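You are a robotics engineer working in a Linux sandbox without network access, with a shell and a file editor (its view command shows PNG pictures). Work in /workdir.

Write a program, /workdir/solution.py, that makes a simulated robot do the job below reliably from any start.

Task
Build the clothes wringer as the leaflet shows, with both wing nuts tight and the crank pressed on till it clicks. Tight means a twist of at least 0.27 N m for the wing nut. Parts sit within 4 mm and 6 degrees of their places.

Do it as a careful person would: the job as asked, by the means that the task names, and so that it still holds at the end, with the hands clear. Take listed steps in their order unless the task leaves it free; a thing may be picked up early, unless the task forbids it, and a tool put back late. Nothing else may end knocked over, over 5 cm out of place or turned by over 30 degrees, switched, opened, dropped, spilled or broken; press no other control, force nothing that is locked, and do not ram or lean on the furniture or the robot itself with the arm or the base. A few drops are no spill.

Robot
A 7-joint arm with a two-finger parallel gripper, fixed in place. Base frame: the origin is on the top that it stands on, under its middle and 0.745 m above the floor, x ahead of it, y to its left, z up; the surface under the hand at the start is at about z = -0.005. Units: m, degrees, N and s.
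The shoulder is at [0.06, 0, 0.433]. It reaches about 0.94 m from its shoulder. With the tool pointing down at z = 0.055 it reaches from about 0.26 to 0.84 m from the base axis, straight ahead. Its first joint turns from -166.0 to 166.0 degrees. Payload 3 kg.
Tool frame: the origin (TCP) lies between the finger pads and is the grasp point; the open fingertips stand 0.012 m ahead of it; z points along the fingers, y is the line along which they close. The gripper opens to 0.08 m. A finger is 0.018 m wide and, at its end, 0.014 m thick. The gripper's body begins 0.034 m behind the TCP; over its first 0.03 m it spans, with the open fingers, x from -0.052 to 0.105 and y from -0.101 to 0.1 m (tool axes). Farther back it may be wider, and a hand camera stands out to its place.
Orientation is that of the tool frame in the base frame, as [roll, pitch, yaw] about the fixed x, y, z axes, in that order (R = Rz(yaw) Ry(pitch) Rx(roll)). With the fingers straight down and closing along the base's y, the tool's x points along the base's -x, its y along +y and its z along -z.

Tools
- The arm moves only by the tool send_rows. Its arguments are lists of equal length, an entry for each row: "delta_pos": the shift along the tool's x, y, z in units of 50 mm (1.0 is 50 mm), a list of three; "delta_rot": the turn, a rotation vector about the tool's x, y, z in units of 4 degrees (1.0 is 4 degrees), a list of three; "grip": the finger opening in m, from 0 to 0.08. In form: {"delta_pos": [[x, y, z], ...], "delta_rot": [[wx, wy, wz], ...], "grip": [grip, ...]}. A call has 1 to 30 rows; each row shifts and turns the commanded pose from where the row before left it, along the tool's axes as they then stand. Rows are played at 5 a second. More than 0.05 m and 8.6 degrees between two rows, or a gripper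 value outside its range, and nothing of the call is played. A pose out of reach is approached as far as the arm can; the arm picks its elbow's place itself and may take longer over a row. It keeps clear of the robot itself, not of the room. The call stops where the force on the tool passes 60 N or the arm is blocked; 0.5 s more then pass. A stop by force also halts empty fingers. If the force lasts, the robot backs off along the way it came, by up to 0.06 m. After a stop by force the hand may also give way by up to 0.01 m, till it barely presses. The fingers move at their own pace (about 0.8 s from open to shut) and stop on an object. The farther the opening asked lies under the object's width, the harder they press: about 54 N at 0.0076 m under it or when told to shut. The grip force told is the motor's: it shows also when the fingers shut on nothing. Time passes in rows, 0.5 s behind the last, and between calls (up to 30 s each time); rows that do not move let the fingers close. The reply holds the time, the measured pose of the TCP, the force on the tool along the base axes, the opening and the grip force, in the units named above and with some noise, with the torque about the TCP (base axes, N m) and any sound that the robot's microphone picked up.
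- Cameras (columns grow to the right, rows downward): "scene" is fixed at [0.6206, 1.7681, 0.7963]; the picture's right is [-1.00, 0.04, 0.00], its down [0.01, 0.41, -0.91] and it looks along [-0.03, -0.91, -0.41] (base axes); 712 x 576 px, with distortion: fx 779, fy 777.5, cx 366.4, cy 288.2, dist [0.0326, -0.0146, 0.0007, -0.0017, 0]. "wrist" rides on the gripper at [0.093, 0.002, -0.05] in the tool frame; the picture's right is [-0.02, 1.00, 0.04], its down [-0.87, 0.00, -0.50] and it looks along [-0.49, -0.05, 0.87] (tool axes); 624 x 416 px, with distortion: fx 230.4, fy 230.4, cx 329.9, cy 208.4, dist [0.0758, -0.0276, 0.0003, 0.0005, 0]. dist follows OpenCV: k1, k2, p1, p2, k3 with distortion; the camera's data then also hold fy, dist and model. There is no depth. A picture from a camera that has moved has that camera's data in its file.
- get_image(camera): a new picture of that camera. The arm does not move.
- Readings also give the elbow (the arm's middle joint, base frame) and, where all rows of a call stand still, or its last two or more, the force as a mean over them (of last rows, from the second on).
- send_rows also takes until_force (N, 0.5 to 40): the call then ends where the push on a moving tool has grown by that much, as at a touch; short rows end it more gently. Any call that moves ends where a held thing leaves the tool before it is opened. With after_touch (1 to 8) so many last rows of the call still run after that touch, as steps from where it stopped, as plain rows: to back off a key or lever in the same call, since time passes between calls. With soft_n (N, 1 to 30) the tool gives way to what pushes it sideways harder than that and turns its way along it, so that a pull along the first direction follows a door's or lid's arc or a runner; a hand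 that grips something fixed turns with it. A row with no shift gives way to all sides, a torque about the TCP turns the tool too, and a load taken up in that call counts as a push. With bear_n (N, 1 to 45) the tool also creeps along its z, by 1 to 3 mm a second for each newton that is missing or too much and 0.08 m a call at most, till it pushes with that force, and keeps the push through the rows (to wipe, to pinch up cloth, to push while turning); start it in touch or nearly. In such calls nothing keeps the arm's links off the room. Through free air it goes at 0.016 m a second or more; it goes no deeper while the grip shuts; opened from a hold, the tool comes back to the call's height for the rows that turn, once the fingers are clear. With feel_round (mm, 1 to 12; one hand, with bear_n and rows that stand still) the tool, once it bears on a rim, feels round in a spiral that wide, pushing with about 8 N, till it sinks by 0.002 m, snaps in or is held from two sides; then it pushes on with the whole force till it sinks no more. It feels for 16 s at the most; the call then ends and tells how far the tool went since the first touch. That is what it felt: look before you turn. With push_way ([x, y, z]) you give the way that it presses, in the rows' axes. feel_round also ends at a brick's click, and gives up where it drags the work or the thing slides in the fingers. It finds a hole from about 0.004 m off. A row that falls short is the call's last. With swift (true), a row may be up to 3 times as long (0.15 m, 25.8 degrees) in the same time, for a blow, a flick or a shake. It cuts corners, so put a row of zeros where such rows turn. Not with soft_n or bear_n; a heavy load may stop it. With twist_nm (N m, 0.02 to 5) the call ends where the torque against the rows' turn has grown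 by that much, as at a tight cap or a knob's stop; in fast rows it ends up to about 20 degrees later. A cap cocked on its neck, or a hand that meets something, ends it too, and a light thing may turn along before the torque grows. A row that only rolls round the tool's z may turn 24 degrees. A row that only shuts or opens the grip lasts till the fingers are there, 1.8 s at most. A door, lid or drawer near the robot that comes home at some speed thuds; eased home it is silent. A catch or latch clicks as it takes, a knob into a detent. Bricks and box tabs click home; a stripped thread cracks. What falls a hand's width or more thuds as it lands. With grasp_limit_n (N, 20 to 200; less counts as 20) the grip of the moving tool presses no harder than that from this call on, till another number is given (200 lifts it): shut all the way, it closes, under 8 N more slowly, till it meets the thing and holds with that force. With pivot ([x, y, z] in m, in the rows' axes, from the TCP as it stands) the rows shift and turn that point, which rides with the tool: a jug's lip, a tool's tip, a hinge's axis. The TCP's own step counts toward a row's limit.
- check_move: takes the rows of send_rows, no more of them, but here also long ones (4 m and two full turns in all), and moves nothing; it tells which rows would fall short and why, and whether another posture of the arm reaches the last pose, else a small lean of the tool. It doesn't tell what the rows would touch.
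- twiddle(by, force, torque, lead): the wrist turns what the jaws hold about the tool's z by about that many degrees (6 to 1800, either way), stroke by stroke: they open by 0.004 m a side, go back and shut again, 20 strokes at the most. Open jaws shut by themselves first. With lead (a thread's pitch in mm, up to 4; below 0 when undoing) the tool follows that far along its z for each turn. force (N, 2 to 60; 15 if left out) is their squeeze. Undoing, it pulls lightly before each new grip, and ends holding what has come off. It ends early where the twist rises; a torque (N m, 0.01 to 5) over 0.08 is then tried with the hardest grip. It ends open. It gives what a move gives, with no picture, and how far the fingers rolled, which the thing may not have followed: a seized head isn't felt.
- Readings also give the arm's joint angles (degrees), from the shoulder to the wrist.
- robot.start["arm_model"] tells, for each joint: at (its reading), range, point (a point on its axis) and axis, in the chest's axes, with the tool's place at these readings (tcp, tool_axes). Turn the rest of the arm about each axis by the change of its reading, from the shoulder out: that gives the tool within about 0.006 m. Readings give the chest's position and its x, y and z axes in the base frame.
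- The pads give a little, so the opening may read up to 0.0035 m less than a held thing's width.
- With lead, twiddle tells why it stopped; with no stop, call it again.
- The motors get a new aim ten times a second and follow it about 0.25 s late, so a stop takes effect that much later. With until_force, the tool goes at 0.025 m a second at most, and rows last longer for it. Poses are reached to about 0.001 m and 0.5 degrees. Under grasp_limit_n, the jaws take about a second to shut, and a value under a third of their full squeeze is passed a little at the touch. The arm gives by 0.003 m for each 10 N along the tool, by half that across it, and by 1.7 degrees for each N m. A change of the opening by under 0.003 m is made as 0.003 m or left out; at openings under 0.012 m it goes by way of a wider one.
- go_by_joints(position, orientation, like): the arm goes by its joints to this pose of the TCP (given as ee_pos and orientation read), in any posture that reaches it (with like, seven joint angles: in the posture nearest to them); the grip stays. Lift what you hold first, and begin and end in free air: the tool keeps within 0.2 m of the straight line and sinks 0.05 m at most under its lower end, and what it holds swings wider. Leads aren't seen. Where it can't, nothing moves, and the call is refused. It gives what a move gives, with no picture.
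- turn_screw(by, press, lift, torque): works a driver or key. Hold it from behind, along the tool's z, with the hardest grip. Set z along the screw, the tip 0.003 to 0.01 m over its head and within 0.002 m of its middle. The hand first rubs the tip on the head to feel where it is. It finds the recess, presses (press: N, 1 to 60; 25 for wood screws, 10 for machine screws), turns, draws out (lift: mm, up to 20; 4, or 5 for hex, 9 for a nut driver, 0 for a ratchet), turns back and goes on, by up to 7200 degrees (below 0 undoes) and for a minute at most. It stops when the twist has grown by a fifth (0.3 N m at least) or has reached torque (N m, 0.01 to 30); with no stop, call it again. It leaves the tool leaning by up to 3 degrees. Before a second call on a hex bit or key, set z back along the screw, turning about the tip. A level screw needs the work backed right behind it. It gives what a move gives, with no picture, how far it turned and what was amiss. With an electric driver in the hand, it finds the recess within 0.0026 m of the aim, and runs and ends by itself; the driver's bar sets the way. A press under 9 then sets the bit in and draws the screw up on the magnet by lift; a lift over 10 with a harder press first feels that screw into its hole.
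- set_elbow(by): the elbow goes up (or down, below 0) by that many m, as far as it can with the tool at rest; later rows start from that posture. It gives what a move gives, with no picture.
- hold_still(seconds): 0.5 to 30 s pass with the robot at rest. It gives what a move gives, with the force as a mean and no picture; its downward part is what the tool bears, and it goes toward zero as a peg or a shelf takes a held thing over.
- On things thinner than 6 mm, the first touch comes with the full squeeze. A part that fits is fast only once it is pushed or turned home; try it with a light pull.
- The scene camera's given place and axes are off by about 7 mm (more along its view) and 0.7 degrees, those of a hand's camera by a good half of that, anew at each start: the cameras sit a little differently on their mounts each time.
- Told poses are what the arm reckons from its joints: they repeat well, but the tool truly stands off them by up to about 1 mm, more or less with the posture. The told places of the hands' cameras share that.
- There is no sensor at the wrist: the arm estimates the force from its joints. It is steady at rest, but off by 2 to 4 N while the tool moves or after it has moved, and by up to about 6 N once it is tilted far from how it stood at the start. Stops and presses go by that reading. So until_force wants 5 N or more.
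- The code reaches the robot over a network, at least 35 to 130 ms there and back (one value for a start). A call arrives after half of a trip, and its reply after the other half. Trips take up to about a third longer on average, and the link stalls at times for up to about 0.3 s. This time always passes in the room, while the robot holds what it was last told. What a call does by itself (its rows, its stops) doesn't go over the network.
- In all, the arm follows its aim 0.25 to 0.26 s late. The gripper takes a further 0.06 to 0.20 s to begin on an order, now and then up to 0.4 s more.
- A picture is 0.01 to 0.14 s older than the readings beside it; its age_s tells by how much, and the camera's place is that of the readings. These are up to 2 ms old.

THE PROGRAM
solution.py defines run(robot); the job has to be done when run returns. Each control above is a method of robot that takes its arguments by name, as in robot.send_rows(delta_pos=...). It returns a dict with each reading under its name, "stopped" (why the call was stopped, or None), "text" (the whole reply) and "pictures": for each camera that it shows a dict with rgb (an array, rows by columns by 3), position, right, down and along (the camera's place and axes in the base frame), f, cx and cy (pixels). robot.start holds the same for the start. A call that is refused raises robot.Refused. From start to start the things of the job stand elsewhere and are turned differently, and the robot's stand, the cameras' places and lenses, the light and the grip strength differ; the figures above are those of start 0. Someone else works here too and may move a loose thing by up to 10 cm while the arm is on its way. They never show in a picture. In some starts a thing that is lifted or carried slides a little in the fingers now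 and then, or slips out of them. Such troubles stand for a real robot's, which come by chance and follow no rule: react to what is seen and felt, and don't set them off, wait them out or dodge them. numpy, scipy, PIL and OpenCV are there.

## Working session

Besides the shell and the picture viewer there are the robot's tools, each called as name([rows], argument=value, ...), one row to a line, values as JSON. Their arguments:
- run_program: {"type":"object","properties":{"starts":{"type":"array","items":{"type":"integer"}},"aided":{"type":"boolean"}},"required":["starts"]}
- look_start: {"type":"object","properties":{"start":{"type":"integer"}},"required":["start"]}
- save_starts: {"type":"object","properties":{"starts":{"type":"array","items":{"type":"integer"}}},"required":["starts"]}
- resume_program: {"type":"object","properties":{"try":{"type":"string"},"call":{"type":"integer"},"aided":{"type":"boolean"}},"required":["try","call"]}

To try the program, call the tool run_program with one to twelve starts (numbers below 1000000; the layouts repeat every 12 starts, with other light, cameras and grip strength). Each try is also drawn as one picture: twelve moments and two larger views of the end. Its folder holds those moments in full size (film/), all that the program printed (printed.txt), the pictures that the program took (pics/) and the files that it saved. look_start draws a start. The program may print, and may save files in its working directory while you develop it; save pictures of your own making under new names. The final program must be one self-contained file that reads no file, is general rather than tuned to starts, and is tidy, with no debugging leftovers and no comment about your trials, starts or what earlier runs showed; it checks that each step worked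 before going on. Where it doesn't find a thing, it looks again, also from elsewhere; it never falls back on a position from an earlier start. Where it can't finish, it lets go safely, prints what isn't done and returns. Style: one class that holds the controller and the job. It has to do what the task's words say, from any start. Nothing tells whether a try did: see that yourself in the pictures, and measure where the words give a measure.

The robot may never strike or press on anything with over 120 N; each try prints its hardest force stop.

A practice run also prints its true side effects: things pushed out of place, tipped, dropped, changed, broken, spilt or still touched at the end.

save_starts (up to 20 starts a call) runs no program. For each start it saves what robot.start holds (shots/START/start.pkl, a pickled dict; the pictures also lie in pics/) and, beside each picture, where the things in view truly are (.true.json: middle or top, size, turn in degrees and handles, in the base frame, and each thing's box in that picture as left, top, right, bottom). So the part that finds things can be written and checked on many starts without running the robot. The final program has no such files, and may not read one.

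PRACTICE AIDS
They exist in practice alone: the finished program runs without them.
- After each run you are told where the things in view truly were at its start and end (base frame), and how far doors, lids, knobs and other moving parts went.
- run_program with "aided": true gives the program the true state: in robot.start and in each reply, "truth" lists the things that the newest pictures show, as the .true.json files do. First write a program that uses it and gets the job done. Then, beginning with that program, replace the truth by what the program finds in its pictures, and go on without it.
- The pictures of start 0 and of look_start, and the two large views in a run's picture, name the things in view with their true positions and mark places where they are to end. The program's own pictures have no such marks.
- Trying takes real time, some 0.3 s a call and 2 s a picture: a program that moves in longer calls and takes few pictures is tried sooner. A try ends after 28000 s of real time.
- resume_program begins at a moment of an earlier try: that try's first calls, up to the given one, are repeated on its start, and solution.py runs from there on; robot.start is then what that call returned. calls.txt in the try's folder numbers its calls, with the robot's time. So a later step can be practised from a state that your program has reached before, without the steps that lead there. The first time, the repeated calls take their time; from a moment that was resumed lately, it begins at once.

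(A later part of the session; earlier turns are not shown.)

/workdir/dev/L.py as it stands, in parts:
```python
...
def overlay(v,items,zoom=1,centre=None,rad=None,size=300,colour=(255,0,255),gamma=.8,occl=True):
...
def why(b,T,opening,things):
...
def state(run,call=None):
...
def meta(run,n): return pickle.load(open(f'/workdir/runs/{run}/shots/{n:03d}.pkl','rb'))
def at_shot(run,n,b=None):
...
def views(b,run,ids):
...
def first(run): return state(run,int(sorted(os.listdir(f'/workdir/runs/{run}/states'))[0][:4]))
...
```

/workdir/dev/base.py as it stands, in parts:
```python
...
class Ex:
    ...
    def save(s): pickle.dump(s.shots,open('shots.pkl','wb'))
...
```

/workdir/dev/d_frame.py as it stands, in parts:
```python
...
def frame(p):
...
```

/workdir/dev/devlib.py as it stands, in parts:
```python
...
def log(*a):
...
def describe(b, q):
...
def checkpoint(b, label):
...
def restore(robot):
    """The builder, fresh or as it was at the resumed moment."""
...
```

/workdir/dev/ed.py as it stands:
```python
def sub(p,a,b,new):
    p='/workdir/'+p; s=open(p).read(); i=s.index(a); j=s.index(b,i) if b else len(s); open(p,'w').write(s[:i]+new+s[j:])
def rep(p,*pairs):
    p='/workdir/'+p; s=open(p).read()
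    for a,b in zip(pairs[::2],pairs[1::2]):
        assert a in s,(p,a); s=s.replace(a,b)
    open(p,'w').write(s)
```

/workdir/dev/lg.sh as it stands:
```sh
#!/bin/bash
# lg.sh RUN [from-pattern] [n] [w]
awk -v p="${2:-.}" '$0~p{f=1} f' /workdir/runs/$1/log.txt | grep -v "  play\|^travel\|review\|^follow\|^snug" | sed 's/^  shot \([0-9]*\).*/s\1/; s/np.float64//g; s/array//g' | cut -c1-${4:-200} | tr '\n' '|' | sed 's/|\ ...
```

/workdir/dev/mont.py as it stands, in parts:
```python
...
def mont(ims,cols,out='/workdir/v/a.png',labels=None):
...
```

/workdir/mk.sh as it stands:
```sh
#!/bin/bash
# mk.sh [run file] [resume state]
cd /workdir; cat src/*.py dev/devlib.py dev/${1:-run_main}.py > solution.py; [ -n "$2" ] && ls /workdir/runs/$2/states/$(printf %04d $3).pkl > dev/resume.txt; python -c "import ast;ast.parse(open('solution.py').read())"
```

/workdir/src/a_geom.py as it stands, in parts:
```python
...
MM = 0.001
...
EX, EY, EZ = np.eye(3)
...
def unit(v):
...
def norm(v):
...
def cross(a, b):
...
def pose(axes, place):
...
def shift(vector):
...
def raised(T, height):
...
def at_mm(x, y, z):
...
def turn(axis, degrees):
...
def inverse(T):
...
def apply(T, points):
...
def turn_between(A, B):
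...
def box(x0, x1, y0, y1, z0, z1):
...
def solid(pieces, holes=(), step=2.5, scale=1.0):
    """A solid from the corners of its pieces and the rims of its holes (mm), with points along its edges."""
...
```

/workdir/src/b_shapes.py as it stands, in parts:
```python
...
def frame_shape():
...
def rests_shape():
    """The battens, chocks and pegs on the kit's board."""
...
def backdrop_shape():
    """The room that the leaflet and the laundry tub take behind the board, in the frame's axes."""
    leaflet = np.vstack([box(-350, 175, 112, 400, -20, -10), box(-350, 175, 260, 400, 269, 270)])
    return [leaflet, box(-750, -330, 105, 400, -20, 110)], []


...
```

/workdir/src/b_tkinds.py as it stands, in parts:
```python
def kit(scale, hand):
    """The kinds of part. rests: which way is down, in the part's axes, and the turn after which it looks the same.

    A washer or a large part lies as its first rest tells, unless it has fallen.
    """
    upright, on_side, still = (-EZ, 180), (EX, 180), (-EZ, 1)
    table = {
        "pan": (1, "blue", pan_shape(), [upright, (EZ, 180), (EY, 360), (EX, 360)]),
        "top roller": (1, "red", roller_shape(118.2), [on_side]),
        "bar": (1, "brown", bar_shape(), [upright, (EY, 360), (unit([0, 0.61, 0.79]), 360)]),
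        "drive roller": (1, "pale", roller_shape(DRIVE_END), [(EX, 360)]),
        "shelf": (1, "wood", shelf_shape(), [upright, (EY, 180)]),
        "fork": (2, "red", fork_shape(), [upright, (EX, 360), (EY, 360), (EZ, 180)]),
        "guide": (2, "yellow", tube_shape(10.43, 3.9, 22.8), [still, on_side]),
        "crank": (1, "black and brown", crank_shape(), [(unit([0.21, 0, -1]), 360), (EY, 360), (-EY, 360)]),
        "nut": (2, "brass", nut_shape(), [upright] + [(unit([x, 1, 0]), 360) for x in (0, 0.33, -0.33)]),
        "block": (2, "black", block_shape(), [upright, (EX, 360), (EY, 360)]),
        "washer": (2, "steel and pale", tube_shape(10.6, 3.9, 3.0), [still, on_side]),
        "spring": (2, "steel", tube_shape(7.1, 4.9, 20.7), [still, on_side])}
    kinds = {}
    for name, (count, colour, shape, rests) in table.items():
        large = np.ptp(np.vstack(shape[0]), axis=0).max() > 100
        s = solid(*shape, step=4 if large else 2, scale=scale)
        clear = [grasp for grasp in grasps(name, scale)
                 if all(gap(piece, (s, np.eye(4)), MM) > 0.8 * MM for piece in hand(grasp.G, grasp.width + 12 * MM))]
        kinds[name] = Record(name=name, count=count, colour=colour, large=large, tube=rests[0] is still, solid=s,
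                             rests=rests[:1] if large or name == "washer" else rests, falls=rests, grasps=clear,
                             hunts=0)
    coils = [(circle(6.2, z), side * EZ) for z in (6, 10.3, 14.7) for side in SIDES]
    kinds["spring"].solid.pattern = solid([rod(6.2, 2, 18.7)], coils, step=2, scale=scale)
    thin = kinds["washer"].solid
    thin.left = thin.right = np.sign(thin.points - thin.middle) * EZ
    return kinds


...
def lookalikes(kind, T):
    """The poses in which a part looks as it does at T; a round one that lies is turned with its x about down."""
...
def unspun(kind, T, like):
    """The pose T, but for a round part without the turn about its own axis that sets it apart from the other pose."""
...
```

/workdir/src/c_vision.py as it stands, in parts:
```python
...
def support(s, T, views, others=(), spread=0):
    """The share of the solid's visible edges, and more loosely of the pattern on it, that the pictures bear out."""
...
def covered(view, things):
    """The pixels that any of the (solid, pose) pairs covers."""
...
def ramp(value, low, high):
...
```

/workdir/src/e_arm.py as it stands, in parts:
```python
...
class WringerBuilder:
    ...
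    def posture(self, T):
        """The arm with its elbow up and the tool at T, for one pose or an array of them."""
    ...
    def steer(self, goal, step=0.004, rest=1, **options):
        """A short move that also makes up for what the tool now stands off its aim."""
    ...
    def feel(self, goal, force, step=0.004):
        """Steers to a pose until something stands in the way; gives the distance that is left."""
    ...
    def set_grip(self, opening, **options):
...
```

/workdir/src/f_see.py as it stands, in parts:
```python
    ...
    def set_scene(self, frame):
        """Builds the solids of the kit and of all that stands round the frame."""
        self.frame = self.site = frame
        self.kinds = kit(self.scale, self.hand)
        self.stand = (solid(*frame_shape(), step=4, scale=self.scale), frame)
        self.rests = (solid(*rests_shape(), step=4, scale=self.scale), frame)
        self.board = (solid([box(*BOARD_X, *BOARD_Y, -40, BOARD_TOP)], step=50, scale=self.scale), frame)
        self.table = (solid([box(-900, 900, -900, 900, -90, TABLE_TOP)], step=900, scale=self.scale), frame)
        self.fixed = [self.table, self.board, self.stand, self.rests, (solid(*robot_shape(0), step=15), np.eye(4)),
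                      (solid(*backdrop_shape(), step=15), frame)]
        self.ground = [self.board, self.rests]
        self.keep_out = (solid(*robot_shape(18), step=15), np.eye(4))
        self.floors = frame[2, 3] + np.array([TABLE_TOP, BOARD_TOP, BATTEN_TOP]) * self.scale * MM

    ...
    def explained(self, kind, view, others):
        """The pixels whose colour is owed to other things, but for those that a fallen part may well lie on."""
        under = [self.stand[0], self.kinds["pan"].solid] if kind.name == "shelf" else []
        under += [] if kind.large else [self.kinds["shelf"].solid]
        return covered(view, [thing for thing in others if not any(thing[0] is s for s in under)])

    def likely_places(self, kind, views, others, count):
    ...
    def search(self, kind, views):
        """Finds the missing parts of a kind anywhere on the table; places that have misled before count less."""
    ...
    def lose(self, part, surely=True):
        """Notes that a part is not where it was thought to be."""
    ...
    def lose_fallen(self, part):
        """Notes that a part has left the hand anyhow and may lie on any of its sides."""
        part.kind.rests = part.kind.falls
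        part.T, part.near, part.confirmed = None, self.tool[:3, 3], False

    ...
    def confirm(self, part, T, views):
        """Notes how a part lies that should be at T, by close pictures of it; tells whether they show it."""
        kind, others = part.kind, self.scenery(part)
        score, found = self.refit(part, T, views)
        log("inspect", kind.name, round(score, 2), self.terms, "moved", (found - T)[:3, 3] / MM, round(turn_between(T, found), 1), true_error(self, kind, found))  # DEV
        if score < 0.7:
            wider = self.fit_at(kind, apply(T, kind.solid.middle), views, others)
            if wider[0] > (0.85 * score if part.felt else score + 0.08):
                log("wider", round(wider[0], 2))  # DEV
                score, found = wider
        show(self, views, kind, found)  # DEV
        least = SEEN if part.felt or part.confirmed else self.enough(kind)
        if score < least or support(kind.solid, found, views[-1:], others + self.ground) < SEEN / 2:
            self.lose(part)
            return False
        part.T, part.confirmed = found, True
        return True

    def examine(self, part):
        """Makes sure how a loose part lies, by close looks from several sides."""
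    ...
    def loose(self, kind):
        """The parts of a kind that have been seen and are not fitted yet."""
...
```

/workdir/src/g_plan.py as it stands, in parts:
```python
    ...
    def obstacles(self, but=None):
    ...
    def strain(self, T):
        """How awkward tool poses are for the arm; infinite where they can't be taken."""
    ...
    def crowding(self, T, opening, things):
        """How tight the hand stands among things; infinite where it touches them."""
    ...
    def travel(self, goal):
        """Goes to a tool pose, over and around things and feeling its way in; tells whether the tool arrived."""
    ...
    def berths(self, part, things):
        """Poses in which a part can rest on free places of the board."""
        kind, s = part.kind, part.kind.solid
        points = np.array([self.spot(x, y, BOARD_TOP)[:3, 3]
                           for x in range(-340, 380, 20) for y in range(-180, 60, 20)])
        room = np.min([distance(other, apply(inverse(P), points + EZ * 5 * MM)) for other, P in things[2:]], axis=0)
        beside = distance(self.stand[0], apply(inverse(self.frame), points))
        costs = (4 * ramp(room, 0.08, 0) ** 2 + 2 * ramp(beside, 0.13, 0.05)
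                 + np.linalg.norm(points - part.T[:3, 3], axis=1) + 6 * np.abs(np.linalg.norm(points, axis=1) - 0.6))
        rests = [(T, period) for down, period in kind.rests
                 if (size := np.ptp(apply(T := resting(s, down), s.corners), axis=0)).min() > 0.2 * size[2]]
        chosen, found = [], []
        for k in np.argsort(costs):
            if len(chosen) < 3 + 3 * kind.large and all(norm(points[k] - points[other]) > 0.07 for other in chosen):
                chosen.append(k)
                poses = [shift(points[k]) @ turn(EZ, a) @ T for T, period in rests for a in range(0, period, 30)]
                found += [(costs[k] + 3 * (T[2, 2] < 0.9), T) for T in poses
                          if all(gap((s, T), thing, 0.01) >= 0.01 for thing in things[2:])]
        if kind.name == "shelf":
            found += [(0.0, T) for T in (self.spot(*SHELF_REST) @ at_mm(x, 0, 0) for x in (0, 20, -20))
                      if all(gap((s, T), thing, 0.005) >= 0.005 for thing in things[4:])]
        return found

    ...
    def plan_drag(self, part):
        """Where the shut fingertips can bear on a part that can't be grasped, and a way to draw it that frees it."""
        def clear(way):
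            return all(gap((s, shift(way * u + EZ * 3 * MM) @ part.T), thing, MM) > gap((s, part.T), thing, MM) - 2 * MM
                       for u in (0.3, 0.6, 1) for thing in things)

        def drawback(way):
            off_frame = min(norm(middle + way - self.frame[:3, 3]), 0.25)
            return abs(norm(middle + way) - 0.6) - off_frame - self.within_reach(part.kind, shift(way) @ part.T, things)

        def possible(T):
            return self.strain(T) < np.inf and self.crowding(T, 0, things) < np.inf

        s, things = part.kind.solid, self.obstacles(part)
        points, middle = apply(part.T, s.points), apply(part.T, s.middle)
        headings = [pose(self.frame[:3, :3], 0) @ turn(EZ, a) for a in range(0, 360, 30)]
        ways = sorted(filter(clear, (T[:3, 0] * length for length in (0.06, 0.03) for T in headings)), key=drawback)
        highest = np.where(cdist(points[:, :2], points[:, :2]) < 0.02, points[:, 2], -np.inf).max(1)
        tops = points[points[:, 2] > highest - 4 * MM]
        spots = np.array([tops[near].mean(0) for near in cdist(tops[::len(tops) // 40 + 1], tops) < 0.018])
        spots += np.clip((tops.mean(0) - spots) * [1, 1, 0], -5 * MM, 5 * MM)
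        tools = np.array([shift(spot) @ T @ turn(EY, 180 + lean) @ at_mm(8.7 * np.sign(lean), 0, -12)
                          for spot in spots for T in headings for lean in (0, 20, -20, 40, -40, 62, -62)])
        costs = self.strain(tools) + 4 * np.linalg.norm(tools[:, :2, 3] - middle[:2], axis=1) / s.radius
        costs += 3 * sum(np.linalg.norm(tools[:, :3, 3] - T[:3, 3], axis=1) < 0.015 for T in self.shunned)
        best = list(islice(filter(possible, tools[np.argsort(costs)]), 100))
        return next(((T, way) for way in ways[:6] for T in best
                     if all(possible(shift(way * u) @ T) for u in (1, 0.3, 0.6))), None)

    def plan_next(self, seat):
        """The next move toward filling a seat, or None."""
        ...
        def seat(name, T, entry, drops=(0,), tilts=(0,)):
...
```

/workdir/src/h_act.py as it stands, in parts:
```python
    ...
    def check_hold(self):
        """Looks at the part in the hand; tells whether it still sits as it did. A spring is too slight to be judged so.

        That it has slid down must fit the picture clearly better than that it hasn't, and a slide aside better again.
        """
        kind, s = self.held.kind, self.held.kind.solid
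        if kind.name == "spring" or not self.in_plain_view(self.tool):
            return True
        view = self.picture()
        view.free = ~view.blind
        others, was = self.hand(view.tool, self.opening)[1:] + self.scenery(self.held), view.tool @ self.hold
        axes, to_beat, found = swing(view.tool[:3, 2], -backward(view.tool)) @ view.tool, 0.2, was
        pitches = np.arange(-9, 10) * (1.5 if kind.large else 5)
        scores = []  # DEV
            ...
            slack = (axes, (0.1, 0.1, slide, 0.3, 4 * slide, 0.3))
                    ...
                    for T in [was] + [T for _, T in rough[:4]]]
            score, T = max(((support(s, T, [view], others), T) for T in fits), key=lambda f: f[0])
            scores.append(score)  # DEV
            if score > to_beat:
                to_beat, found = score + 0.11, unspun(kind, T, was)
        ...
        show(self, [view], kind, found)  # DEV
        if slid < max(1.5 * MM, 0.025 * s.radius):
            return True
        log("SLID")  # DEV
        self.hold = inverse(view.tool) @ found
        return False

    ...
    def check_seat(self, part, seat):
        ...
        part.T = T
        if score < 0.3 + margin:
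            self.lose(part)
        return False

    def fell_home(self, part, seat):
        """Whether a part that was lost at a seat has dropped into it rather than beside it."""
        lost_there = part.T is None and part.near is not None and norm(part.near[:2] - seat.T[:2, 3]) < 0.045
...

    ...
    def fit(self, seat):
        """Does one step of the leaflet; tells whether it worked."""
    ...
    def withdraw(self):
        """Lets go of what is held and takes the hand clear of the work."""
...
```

```bash
cd /workdir && cat > /tmp/e.py <<'E'
exec(open('/workdir/dev/ed.py').read())
rep('src/b_tkinds.py',
'''    A washer or a large part lies as its first rest tells, unless it has fallen.
''','''    A washer or a large part lies as its first rest tells, unless it has fallen. Only the first three are steady enough
    to put a part down in.
''',
'''[(unit([0.21, 0, -1]), 360), (EY, 360), (-EY, 360)]),''','''[(down, 360) for down in (unit([0.21, 0, -1]), EY, -EY, EX)]),''',
'''                             hunts=0)''','''                             hunts=0, fallen=False)''')
rep('src/g_plan.py','for down, period in kind.rests\n','for down, period in kind.rests[:3]\n',
'''        tools = np.array([shift(spot) @ T @ turn(EY, 180 + lean) @ at_mm(8.7 * np.sign(lean), 0, -12)
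                          for spot in spots for T in headings for lean in (0, 20, -20, 40, -40, 62, -62)])
''','''        leans = [T @ turn(EY, 180 + lean) for T in headings for lean in (0, 20, -20, 40, -40, 62, -62)]
        leans += [turn(unit(cross(middle, EZ)), 20) @ T @ turn(EY, 180) for T in headings]
        tips = [T @ at_mm(*np.sign(T[2, :2].round(1)) * [8.7, 14.5], -12) for T in leans]
        tools = np.array([shift(spot) @ T for spot in spots for T in tips])
''')
rep('src/f_see.py',
'''        self.rests = (solid(*rests_shape()''','''        self.posts = solid(frame_shape()[0][1:], step=50, scale=self.scale)
        self.rests = (solid(*rests_shape()''',
'''        under = [self.stand[0], self.kinds["pan"].solid] if kind.name == "shelf" else []
        under += [] if kind.large else [self.kinds["shelf"].solid]
        return covered(view, [thing for thing in others if not any(thing[0] is s for s in under)])
''','''        under = [self.stand[0], self.kinds["pan"].solid] if kind.fallen else []
        under += [] if kind.large else [self.kinds["shelf"].solid]
        things = [thing for thing in others if not any(thing[0] is s for s in under)]
        return covered(view, things + [(self.posts, self.frame)])
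''',
'''        part.kind.rests = part.kind.falls
        part.T, part.near''','''        part.kind.rests, part.kind.fallen = part.kind.falls, True
        part.T, part.near''')
rep('src/h_act.py',
'''        if score < 0.3 + margin:
            self.lose(part)
''','''        if score < 0.3 + margin:
            part.kind.rests, part.kind.fallen = part.kind.falls, True
            self.lose(part)
''',
'''        That it has slid down must fit the picture clearly better than that it hasn't, and a slide aside better again.
        """
''','''        That it has slid down must fit the picture clearly better than that it hasn't, and a slide aside or a wide turn
        better again. A part that fits in no way is askew.
        """
        def worth(T):
            return support(s, T, [view], others) - 0.1 * ramp(turn_between(unspun(kind, T, was), was), 12, 36)

''',
'''            score, T = max(((support(s, T, [view], others), T) for T in fits), key=lambda f: f[0])
            scores.append(score)  # DEV
''','''            score, T = max(((worth(T), T) for T in fits), key=lambda f: f[0])
            scores.append(score)  # DEV
''',
'''        if slid < max(1.5 * MM, 0.025 * s.radius):
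            return True
''','''        self.askew |= found is was
        if slid < max(1.5 * MM, 0.025 * s.radius):
            return not self.askew
''',
'''    def fell_home(self, part, seat):
''','''    def tap_down(self, seat):
        """Runs the fingertips down a stud, on which a washer may hang cocked."""
        self.set_grip(13 * MM)
        low = min((T @ turn(EY, 180) @ at_mm(0, 0, -17) for T in lookalikes(seat.kind, seat.T)), key=self.strain)
        if self.travel(over := raised(low, seat.entry + 8 * MM)):
            self.feel(low, 10, step=0.002)
            self.steer(over)

    def fell_home(self, part, seat):
''',
'''            return False
        part.T = seat.T
''','''            return False
        if part.kind.name == "washer":
            self.tap_down(seat)
        part.T = seat.T
''')
E
python /tmp/e.py; grep -n "def unspun" -A12 src/*.py | cut -d- -f3-; grep -n "def cross\|def at_mm" -A3 src/a_geom.py; cat > dev/t_a.py <<'E'
exec(open('/workdir/dev/L.py').read())
run='061_start338'
b=at_shot(run,67,state(run,232))
p=[p for p in b.parts if p.kind.name=='bar'][0]
p.T=[T for n,T,s in meta(run,66)['parts'] if n=='bar'][0]
t=time.time(); q=b.plan_drag(p); print('drag',q and (apply(inverse(p.T),q[0][:3,3])/MM,q[1]@b.frame[:3,:3]/MM),time.time()-t)
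for run,call,ids,name,k in (('061_start323',741,range(159,163),'crank',17),('061_start335',497,range(118,124),'nut',13)):
    b=at_shot(run,ids[-1],state(run,call)); V=views(b,run,ids); kind=b.kinds[name]; kind.fallen=True
    b.search(kind,V); print(name,[(round(f[0],2),apply(inverse(b.site),f[1][:3,3])/MM,f[1][2,:3]) for f in b.found])
    t=time.time(); q=b.plan_next(b.steps[k]); print(q and describe(b,q),time.time()-t)
    if not q:
        for p in b.loose(kind): q=b.plan_drag(p); print('drag',q and (apply(inverse(b.frame),q[0][:3,3])/MM,q[1]@b.frame[:3,:3]/MM),time.time()-t)
E
python dev/t_a.py
```

```text
src/b_tkinds.py:175:def unspun(kind, T, like):
    """The pose T, but for a round part without the turn about its own axis that sets it apart from the other pose."""
    if not kind.tube and "roller" not in kind.name:
        return T
    return pose(swing(like[:3, 2], T[:3, 2])[:3, :3] @ like[:3, :3], T[:3, 3])


def backward(T):
    """The way up for the tool at T that keeps to the plane of the pads."""
    return unit(EZ - T[:3, 1] * T[2, 1])


def outward(T):
39:def cross(a, b):
40-    return np.array([a[1] * b[2] - a[2] * b[1], a[2] * b[0] - a[0] * b[2], a[0] * b[1] - a[1] * b[0]])
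41-
42-
--
65:def at_mm(x, y, z):
66-    return shift(np.array([x, y, z]) * MM)
67-
68-
drag None 2.6791598796844482
crank [(np.float64(0.79), array([283.49, -93.86,  44.88]), array([-0.99, -0.14, -0.01]))]
moves 1 cost 10.0 at [283.49 -93.86  44.88] up [-0.99 -0.14 -0.01] l39 h38 > l38 h180 drop 0 w19 G[-4.73  0.   15.56]  0.062177419662475586
nut [(np.float64(0.61), array([-102.16,  -41.83,   10.66]), array([-0., -0.,  1.]))]
None 1.8177950382232666
drag (array([-111.01,  -44.01,   44.67]), array([-60.,   0.,   0.])) 4.927764892578125
```

```bash
cd /workdir && cat > dev/t_b.py <<'E'
exec(open('/workdir/dev/L.py').read())
run='061_start338'
b=at_shot(run,67,state(run,232))
p=[p for p in b.parts if p.kind.name=='bar'][0]
p.T=[T for n,T,s in meta(run,66)['parts'] if n=='bar'][0]
s=p.kind.solid; things=b.obstacles(p); middle=apply(p.T,s.middle)
points=apply(p.T,s.points)
highest = np.where(cdist(points[:, :2], points[:, :2]) < 0.02, points[:, 2], -np.inf).max(1)
tops = points[points[:, 2] > highest - 4 * MM]
spots = np.array([tops[near].mean(0) for near in cdist(tops[::len(tops) // 40 + 1], tops) < 0.018])
spots += np.clip((tops.mean(0) - spots) * [1, 1, 0], -5 * MM, 5 * MM)
print(np.sort(np.linalg.norm(spots[:,:2],axis=1))[:4]*1000)
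from collections import Counter
for lx,ly in ((-118,24),(-116,22),(-112,18),(-105,22)):
  spot=apply(p.T,np.array([lx,ly,11.4])*MM); C=Counter(); ok=[]
  for a in range(0,360,15):
    for lean in (15,20,25,30,35):
     for az in (-30,-15,0,15,30):
      T=turn(turn(EZ,az)[:3,:3]@unit(cross(middle, EZ)), lean)@pose(b.frame[:3,:3],0)@turn(EZ,a)@turn(EY,180); T=shift(spot)@T@at_mm(*np.sign(T[2, :2].round(1)) * [8.7, 14.5], -12)
      if b.strain(T)<np.inf:
        w=why(b,T,0,things); c=b.crowding(T,0,things); C[w.split(':')[-1][:4]+str(c<np.inf)]+=1
        if c<np.inf: ok.append((a,lean,az,round(float(b.posture(T).spare/MM))))
  print(lx,ly,round(norm(spot[:2]),3),apply(inverse(b.frame),spot)/MM,dict(C),ok[:12])
V=views(b,run,[64,65,66,59]); back=b.fixed[5]
back=(solid([box(-750,-330,105,400,-20,110)],step=4),b.frame)
mont([overlay(v,[back]) for v in V],2).save('/tmp/v.png')
print([t for t in meta(run,66)['truth'] if 'tub' in t['name'] or 'bas' in t['name'] or 'cloth' in t['name']and 'guide' not in t['name']], [t['name'] for t in meta(run,66)['truth']])
E
python dev/t_b.py
```

```text
[864.75 866.92 868.24 868.27]
-118 24 0.859 [-490.65   63.07    1.15] {'backFalse': 432} []
-116 22 0.862 [-492.84   61.28    1.14] {'backFalse': 394} []
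-112 18 0.868 [-497.23   57.71    1.13] {'backFalse': 320} []
-105 22 0.868 [-493.96   50.34    1.16] {'backFalse': 326, 'boarFalse': 1, 'restFalse': 1} []Traceback (most recent call last):
  File "/workdir/dev/t_b.py", line 26, in <module>
    mont([overlay(v,[back]) for v in V],2).save('/tmp/v.png')
    ^^^^^^^^^^^^^^^^^^^^^^^^^^^^^^^^^^^^^^^^^^^
AttributeError: 'NoneType' object has no attribute 'save'
```

View /tmp/v.png

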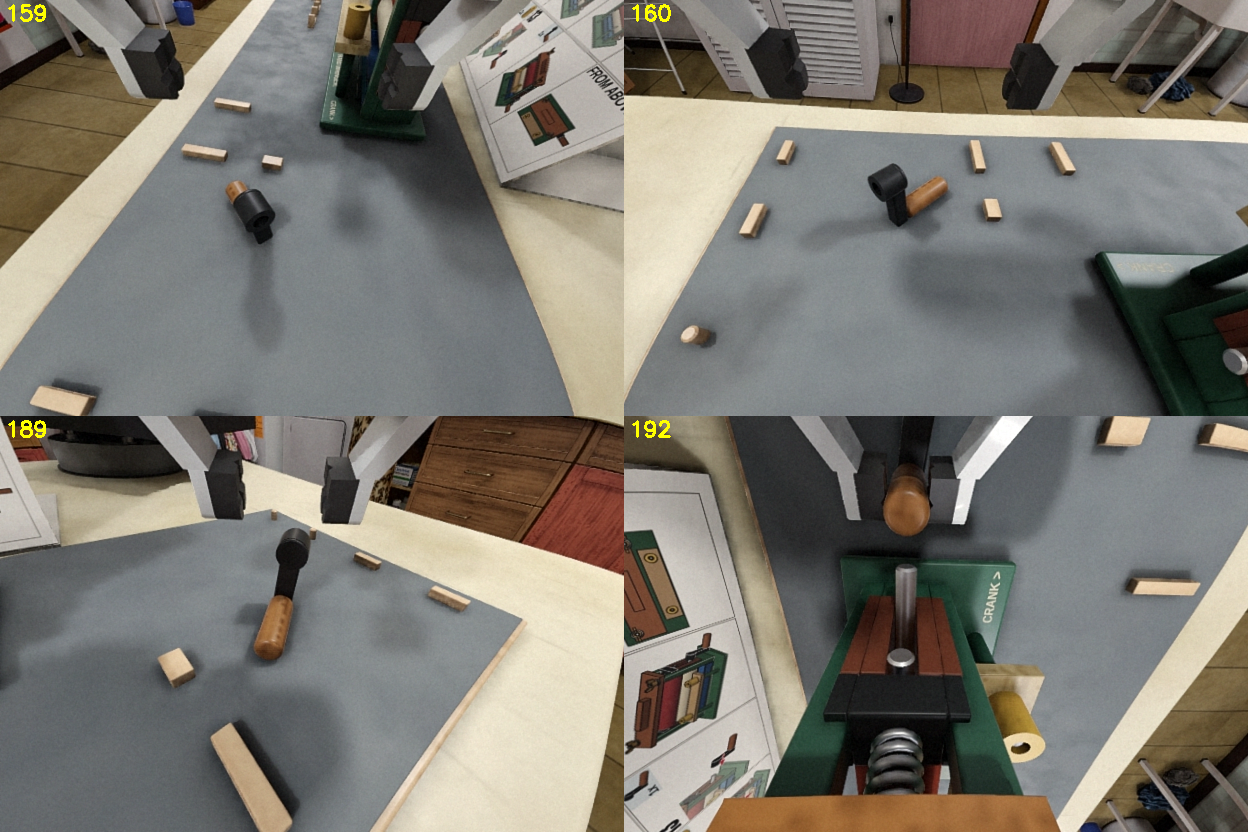

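```bash
cd /workdir && cat dev/mont.py; sed -i "s/^mont(.*/mont([overlay(v,[back]) for v in V],'\/tmp\/v.png',2)/; s/for lx,ly in (.*/for lx,ly in ():/" dev/t_b.py; python dev/t_b.py
```

```text
import sys,pickle
from PIL import Image, ImageDraw
def mont(ims,cols,out='/workdir/v/a.png',labels=None):
    w=max(i.size[0] for i in ims);h=max(i.size[1] for i in ims)
    M=Image.new('RGB',(w*cols,h*((len(ims)+cols-1)//cols)))
    for i,im in enumerate(ims):
        M.paste(im,((i%cols)*w,(i//cols)*h))
        ImageDraw.Draw(M).text(((i%cols)*w+3,(i//cols)*h+2),str(labels[i] if labels else i),fill=(255,0,255))
    M.save(out)
if __name__=='__main__':
    S=pickle.load(open(f'runs/{sys.argv[1]}/shots.pkl','rb'))
    idx=list(eval(sys.argv[2]))
    mont([Image.fromarray(S[i]['pic']['rgb']).rotate(180 if S[i]['cam']=='wrist' else 0) for i in idx],int(sys.argv[3]),labels=idx)
[864.75 866.92 868.24 868.27]Traceback (most recent call last):
  File "/workdir/dev/t_b.py", line 26, in <module>
    mont([overlay(v,[back]) for v in V],'/tmp/v.png',2)
    ~~~~^^^^^^^^^^^^^^^^^^^^^^^^^^^^^^^^^^^^^^^^^^^^^^^
  File "/workdir/dev/mont.py", line 5, in mont
    M=Image.new('RGB',(w*cols,h*((len(ims)+cols-1)//cols)))
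                                  ~~~~~~~~^~~~~
TypeError: unsupported operand type(s) for +: 'int' and 'str'
```

```bash
cd /workdir && sed -i "s/^mont(.*/mont([overlay(v,[back]) for v in V],2,'\/tmp\/v.png')/" dev/t_b.py; python dev/t_b.py
```

```text
[864.75 866.92 868.24 868.27]
[] ['drip pan', 'drive roller', 'top roller', 'top bar', 'feed shelf', 'bearing fork', 'pressure block', 'coil spring', 'cloth guide', 'steel washer', 'bearing fork', 'pressure block', 'coil spring', 'cloth guide', 'steel washer', 'wringer crank']
```

View /tmp/v.png

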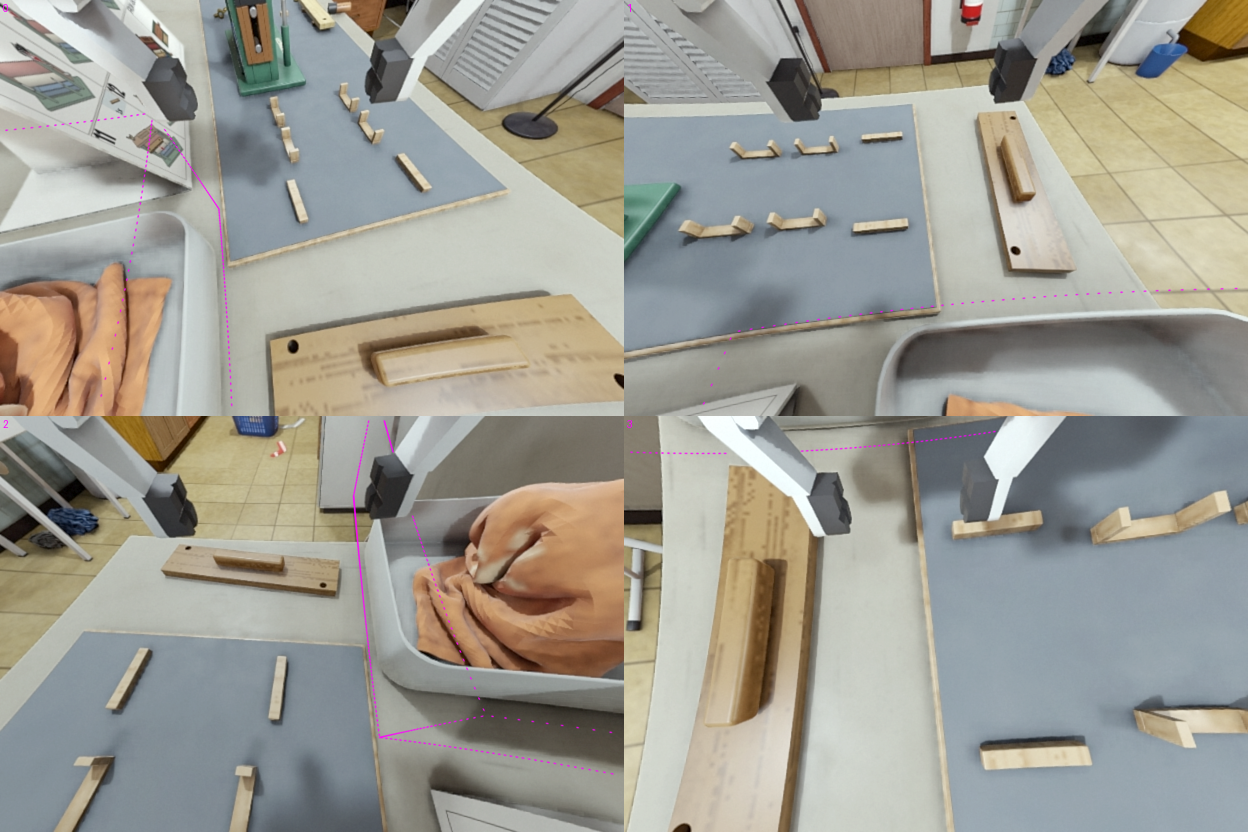

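```bash
cd /workdir && cat > dev/t_b.py <<'E'
exec(open('/workdir/dev/L.py').read())
ims=[]
for run in ['061_start%d'%k for k in (336,337,338,339,340,341,330)]+['056_start331','056_start332']+['061_start%d'%k for k in (333,334,335)]:
    b=first(run); V=views(b,run,[2,3])
    back=(solid([box(-640,-390,112,300,-10,65)],step=4,scale=b.scale),b.frame)
    for v in V[1:]: ims.append(overlay(v,[back]).crop((224,0,624,330)))
mont(ims,4,'/tmp/v.png')
E
python dev/t_b.py
```

```text
(no output)
```

View /tmp/v.png

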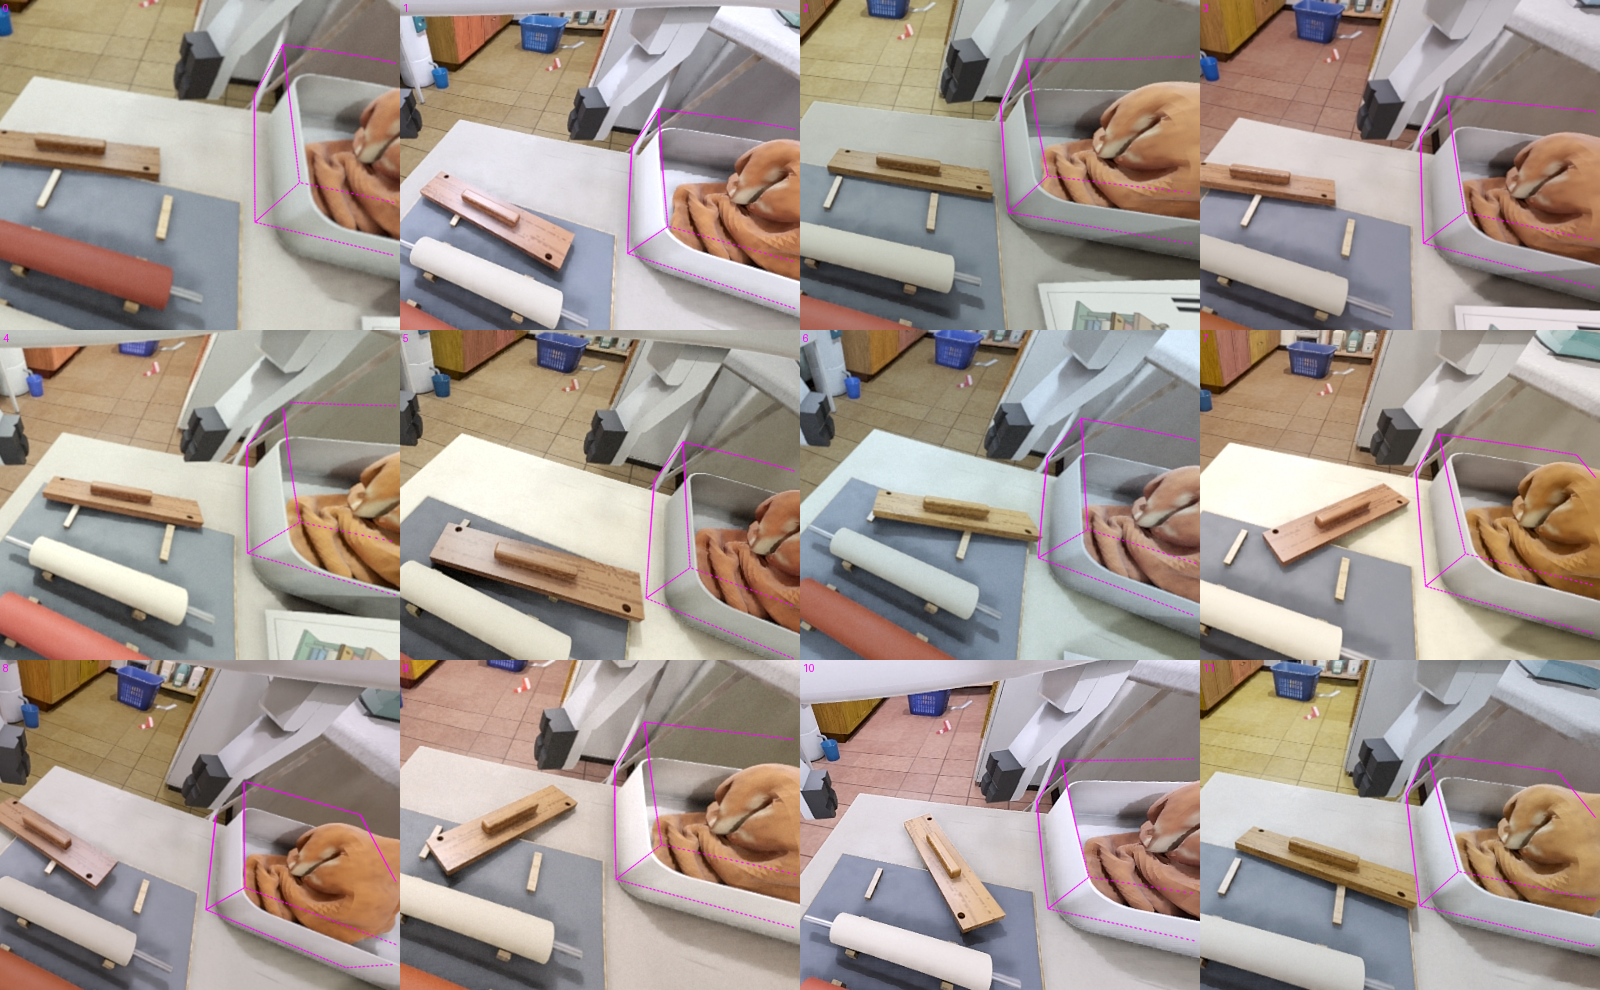

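```bash
cd /workdir && cat > /tmp/e.py <<'E'
exec(open('/workdir/dev/ed.py').read())
rep('src/b_shapes.py','return [leaflet, box(-750, -330, 105, 400, -20, 110)], []','return [leaflet, box(-750, -350, 108, 400, -20, 62), box(-750, -350, 155, 400, -20, 110)], []')
E
python /tmp/e.py; cat > dev/t_b.py <<'E'
exec(open('/workdir/dev/L.py').read())
run='061_start338'
b=at_shot(run,67,state(run,232))
p=[p for p in b.parts if p.kind.name=='bar'][0]
p.T=[T for n,T,s in meta(run,66)['parts'] if n=='bar'][0]
t=time.time(); q=b.plan_next(b.steps[9]); print(q and describe(b,q)); q=b.plan_drag(p); print('drag',q and (apply(inverse(p.T),q[0][:3,3])/MM,q[1]@b.frame[:3,:3]/MM),time.time()-t)
s=p.kind.solid; things=b.obstacles(p); middle=apply(p.T,s.middle)
from collections import Counter
for lx,ly in ((-118,24),(-116,22),(-112,18),(-105,22)):
  spot=apply(p.T,np.array([lx,ly,11.4])*MM); C=Counter(); ok=[]
  for a in range(0,360,15):
    for lean in (15,20,25,30,35):
     for az in (-30,-15,0,15,30):
      T=turn(turn(EZ,az)[:3,:3]@unit(cross(middle, EZ)), lean)@pose(b.frame[:3,:3],0)@turn(EZ,a)@turn(EY,180); T=shift(spot)@T@at_mm(*np.sign(T[2, :2].round(1)) * [8.7, 14.5], -12)
      if b.strain(T)<np.inf:
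        w=why(b,T,0,things); c=b.crowding(T,0,things); C[w.split(':')[-1][:4]+str(c<np.inf)]+=1
        if c<np.inf: ok.append((a,lean,az,round(float(b.posture(T).spare/MM))))
  print(lx,ly,round(norm(spot[:2]),3),apply(inverse(b.frame),spot)/MM,dict(C),ok[:12])
V=views(b,run,[64,65,66,60])
back=(solid(backdrop_shape()[0][1:],step=4,scale=b.scale),b.frame)
mont([overlay(v,[back]) for v in V],2,'/tmp/v.png')
E
python dev/t_b.py
```

```text
None
drag (array([-55.31,  29.29,  26.3 ]), array([60., -0., -0.])) 2.5405592918395996
-118 24 0.859 [-490.65   63.07    1.15] {'backFalse': 432} []
-116 22 0.862 [-492.84   61.28    1.14] {'backFalse': 394} []
-112 18 0.868 [-497.23   57.71    1.13] {'backFalse': 320} []
-105 22 0.868 [-493.96   50.34    1.16] {'backFalse': 318, 'OKFalse': 4, 'restFalse': 2, 'boarFalse': 4} []
```

```bash
cd /workdir && ./mk.sh run_main 061_start338 232 && cat dev/resume.txt dev/run_drop.py
```

```text
/workdir/runs/061_start338/states/0232.pkl
_INJECT[0] = 0.3
WringerBuilder.tighten = lambda self, part: True
def run(robot):
    b, label = restore(robot)
    fails = 0
    try:
        if label is None:
            b.survey()
            log('missing', [p.kind.name for p in b.parts if p.T is None])
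        for n, seat in enumerate(b.steps):
            if not seat.done:
                checkpoint(b, n)
                try: seat.done = b.fit(seat)
                except RuntimeError:
                    log('FAILED cap'); b.held and b.set_down()
                if not seat.done:
                    print('FAILED', n, seat.kind.name); log('FAILED'); fails += 1
                    if fails > 1 or n not in (0, 7, 8, 10, 11, 12, 13, 15, 16): break
        checkpoint(b, 18)
        b.withdraw()
    except Exception:
        log(traceback.format_exc()); print(traceback.format_exc()[-500:])
```

View /tmp/v.png

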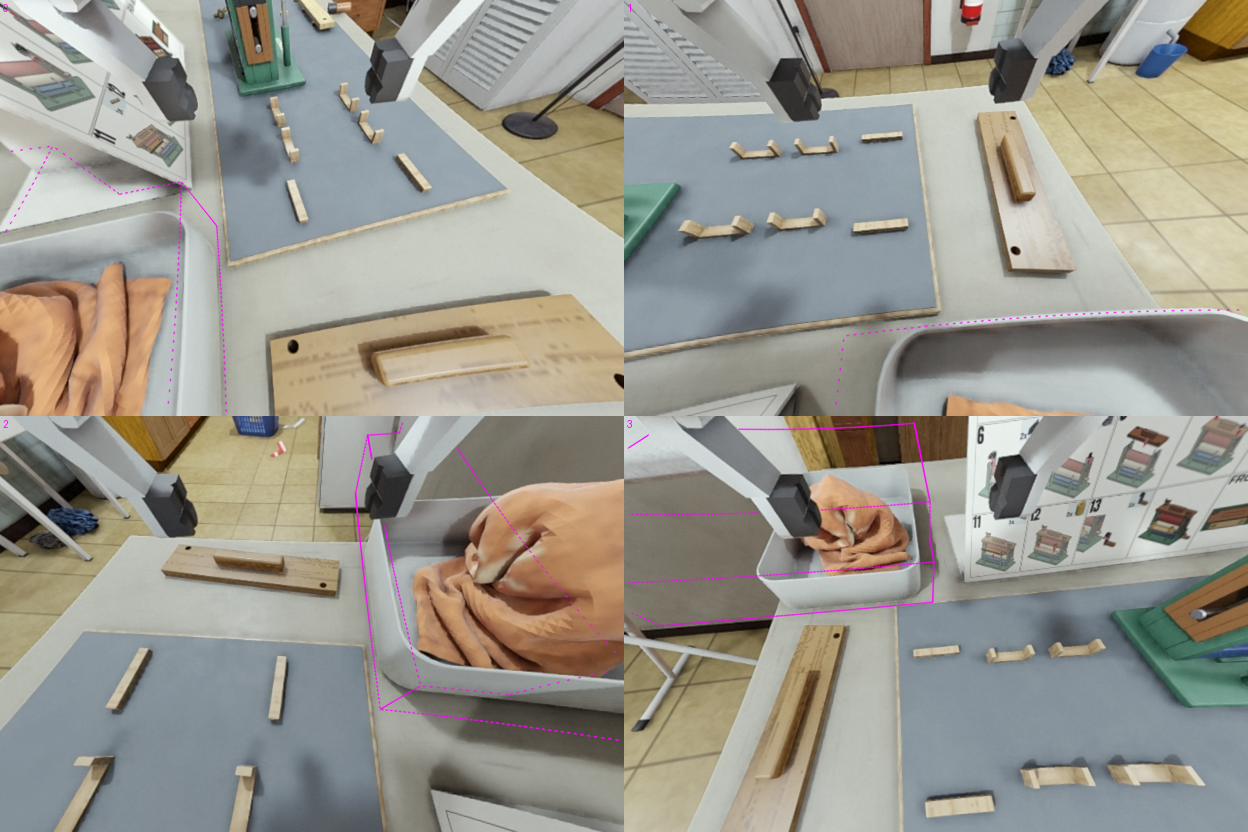

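```bash
cd /workdir && cat > dev/run_one.py <<'E'
def run(robot):
    b, label = restore(robot)
    try:
        checkpoint(b, label)
        print('DONE', b.fit(b.steps[label]))
        b.withdraw()
    except Exception:
        log(traceback.format_exc()); print(traceback.format_exc()[-500:])
E
./mk.sh run_one 061_start338 232
```

```text
(no output)
```

resume_program(try="061_start338", call=232, aided=true)

```text
start 338: the program ran to its end; ended at 606 s after 70 calls; force stops 0; side effects: none; picture: runs/062_start338/film.png
truly, at the start (base frame, m): drip pan middle [0.697, 0.042, 0.012], turned -57.0 degrees; drive roller middle [0.723, -0.203, 0.024], turned -57.0 degrees; top roller middle [0.673, -0.144, 0.024], turned -57.0 degrees; top bar middle [0.781, -0.35, 0.012], turned 33.0 degrees; feed shelf middle [0.583, 0.218, 0.013], turned -57.0 degrees; bearing fork middle [0.453, 0.283, 0.032], turned 17.0 degrees; pressure block middle [0.392, 0.218, 0.014], turned 90.0 degrees; coil spring middle [0.342, 0.334, 0.012], turned -67.0 degrees; cloth guide middle [0.44, 0.184, 0.013], turned -38.0 degrees; steel washer middle [0.383, 0.368, 0.01], turned -39.0 degrees; bearing fork middle [0.208, 0.212, 0.003], turned 76.0 degrees; pressure block middle [0.308, 0.199, 0.014], turned 63.0 degrees; coil spring middle [0.283, 0.316, 0.012], turned -168.0 degrees; cloth guide middle [0.531, 0.359, 0.013], turned -2.0 degrees; steel washer middle [0.45, 0.413, 0.01], turned 147.0 degrees; wringer crank middle [0.632, 0.269, 0.007], turned 114.0 degrees
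truly, at the end (base frame, m): drip pan middle [0.517, -0.008, 0.023], turned -58.0 degrees; drive roller middle [0.51, 0.0, 0.061], turned 33.0 degrees; top roller middle [0.517, -0.008, 0.099], turned -147.0 degrees; top bar middle [0.517, -0.007, 0.157], turned 123.0 degrees; feed shelf middle [0.583, 0.218, 0.013], turned -57.0 degrees; bearing fork middle [0.459, 0.08, 0.074], turned 123.0 degrees; pressure block middle [0.46, 0.08, 0.117], turned 123.0 degrees; coil spring middle [0.46, 0.08, 0.131], turned -85.0 degrees; cloth guide middle [0.44, 0.184, 0.013], turned -38.0 degrees; steel washer middle [0.383, 0.368, 0.01], turned -39.0 degrees; bearing fork middle [0.573, -0.096, 0.074], turned 123.0 degrees; pressure block middle [0.573, -0.096, 0.117], turned 123.0 degrees; coil spring middle [0.573, -0.096, 0.131], turned 176.0 degrees; cloth guide middle [0.531, 0.359, 0.013], turned -2.0 degrees; steel washer middle [0.45, 0.413, 0.01], turned 147.0 degrees; wringer crank middle [0.633, 0.268, 0.006], turned 115.0 degrees
DONE True
```

```bash
cd /workdir && bash dev/lg.sh 062_start338 "CHECK 9 " 30 200; ./mk.sh run_one 061_start335 497
```

```text
== CHECK 9 call 232 real 445 cpu 1 sim 459.6
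plan bar moves 2 cost 18.8 at [-427.9  -37.5   -3.8] up [-0.  -0.2  1. ] l24 h91 > l28 h210 drop 0 w40 G[ 31.3 -11.9  23.9] PINCH|s1|s2
inspect bar 0.37 (0.23, 0.44, 0.02) moved [0.3 0.1 0.4] 1.0 TRUE[94.9 13.6  6.2] tilt 0
LOST bar|s3|s4|s5|s6
SEEK bar 4 [((0.84), ([-526.5,  -51.8,  -10.1])), ((0.38), ([ -26.4, -235.5,   13.4]))]|s7|s8|s9
EXAMINE bar 3
inspect bar 0.81 (0.63, 0.8, 0.09) moved [-0.1  0.2  0.1] 0.4 TRUE[-0.1 -0.4 -0.1] tilt 0
NO PLAN bar
DRAG bar [-32.5  50.4   0. ]|s10|s11|s12|s13
SEEK bar 4 [((0.85), ([-474.7,  -47.2,  -10. ]))]
plan bar moves 2 cost 18.7 at [-474.7  -47.2  -10. ] up [-0. -0.  1.] l26 h258 > l24 h357 drop 0 w17 G[-22.7   1.7  32.2] |s14|s15
inspect bar 0.71 (0.51, 0.89, 0.12) moved [-1.1 -0.  -0. ] 0.4 TRUE[0.2 0.5 0. ] tilt 0
took bar width 17.4 17.0 [1.4 1.6 2.1] 55.9|s16
hold bar 1.6 [0.1 0.4 0.1] [-0.8  0.5  0.5] [0.27, 0.32] TRUE[-1.6 -0.7 -2.1] tilt 4 TRUE[-1.5 -0.6 -2.2] tilt 4
plan bar moves 1 cost 5.2 at [-101.2 -182.1   -0.5] up [0. 0. 1.] l0 h357 > l0 h360 drop 0 w16 G[ 0.   0.  28.8] |s17|s18
inspect bar 0.85 (0.63, 0.89, 0.0) moved [-2.6 -0.2  0.2] 0.8 TRUE[ 0.8 -0.1 -0.3] tilt 0
took bar width 16.4 16.8 [-0.1 -0.   0.4] 55.9|s19
hold bar 0.4 [ 0.  -0.1 -0.1] [-0.2  0.1  0.1] [0.52, 0.52] TRUE[0.6 0.3 0.3] tilt 0 TRUE[0.5 0.1 0.4] tilt 0
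left -0.1 of 28.2 [0. 0. 0.] TRUE[ 0.3 -0.4 -0.2] tilt 0|s20
hold bar 0.4 [ 0.  -0.1 -0.1] [-0.2  0.1  0. ] [0.49, 0.49] TRUE[-0.2 -0.   0. ] tilt 0 TRUE[-0.2 -0.2  0.1] tilt 0|s21
seen bar 1 [0.58, 0.58, 0.58] [ 0.2 -0.5  0.4] 0.2 merit 0.66 seat TRUE[-0.3  1.1 -0.1] tilt 0|
```

```bash
cd /workdir && cat > /tmp/d.py <<'E'
import re,glob
n=0
for f in sorted(glob.glob('/workdir/runs/0[4-6]*/log.txt')):
    r=f.split('/')[-2]
    if int(r[:3]) not in (45,46,48,49,51,52,56,61): continue
    n+=1
    L=open(f).read().splitlines(); out=[]
    for i,l in enumerate(L):
        if l.startswith('DROPPED') and not any('INJECT' in x for x in L[i-3:i]):
            p=next(x for x in L[i::-1] if x.startswith('  play')); at=[int(float(v)) for v in re.search(r'at \[([^\]]*)\]',p)[1].split()]
            pl=next(x for x in L[i::-1] if x.startswith('plan '))
            out.append(f"{l.split()[1]}{'(p)' if 'PINCH' in pl else ''}{at}".replace(' ',''))
    if out: print(r[:3],r[9:],*out)
print(n)
E
python /tmp/d.py
```

```text
049 204 fork[301,8,105]
049 205 crank[257,-150,88]
049 210 nut[43,-118,158] nut[0,-166,100]
051 302 fork[268,-93,129] crank[264,-113,107]
051 303 block[-38,-140,110] crank(p)[289,-104,109]
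051 308 fork[316,33,124] nut[275,-162,60]
051 309 pan[-68,-195,60] guide[123,-25,217] guide[265,-209,119]
051 311 fork[-101,-140,143] crank[160,-174,102]
052 311 bar(p)[-361,-16,155]
052 312 crank[186,-139,105]
052 313 guide[270,-140,57]
052 315 fork[201,-24,148] spring[-103,-66,159] spring[-104,-59,175] guide[244,35,158]
052 316 nut[253,-122,108] guide[-69,-140,108]
052 322 nut[323,-185,55] crank[68,-160,106]
056 313 bar[-245,-34,73] crank[254,-137,75]
056 323 bar[-100,-176,52] shelf[0,-74,140]
056 324 block[205,-138,105] bar(p)[-419,-96,39] guide[201,-119,104]
056 325 bar[-205,-26,167] nut[292,-163,60] nut[312,-179,42] shelf[0,-58,116]
056 328 fork[273,21,147] fork[224,-33,150] nut[267,-119,108] crank[185,-13,109]
056 330 nut(p)[353,106,30]
056 331 guide[182,-127,107]
056 332 block[229,34,106] block[256,-118,44] shelf[84,-144,120]
061 323 block[-101,-77,169] crank[265,-85,103]
061 330 nut(p)[352,106,31] nut[211,0,158] nut(p)[267,50,39] shelf[18,-117,116] guide[-69,-139,101]
061 333 bar(p)[-406,-48,37]
061 335 fork[325,-99,85] washer[147,-46,194] washer[131,-140,143] nut[-101,-6,200]
061 339 nut[315,-79,109] nut(p)[296,-204,108] nut[321,-181,37]
72
```

```bash
cd /workdir && ./mk.sh run_drop && cp -r src bak/src_063
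```

```text
(no output)
```

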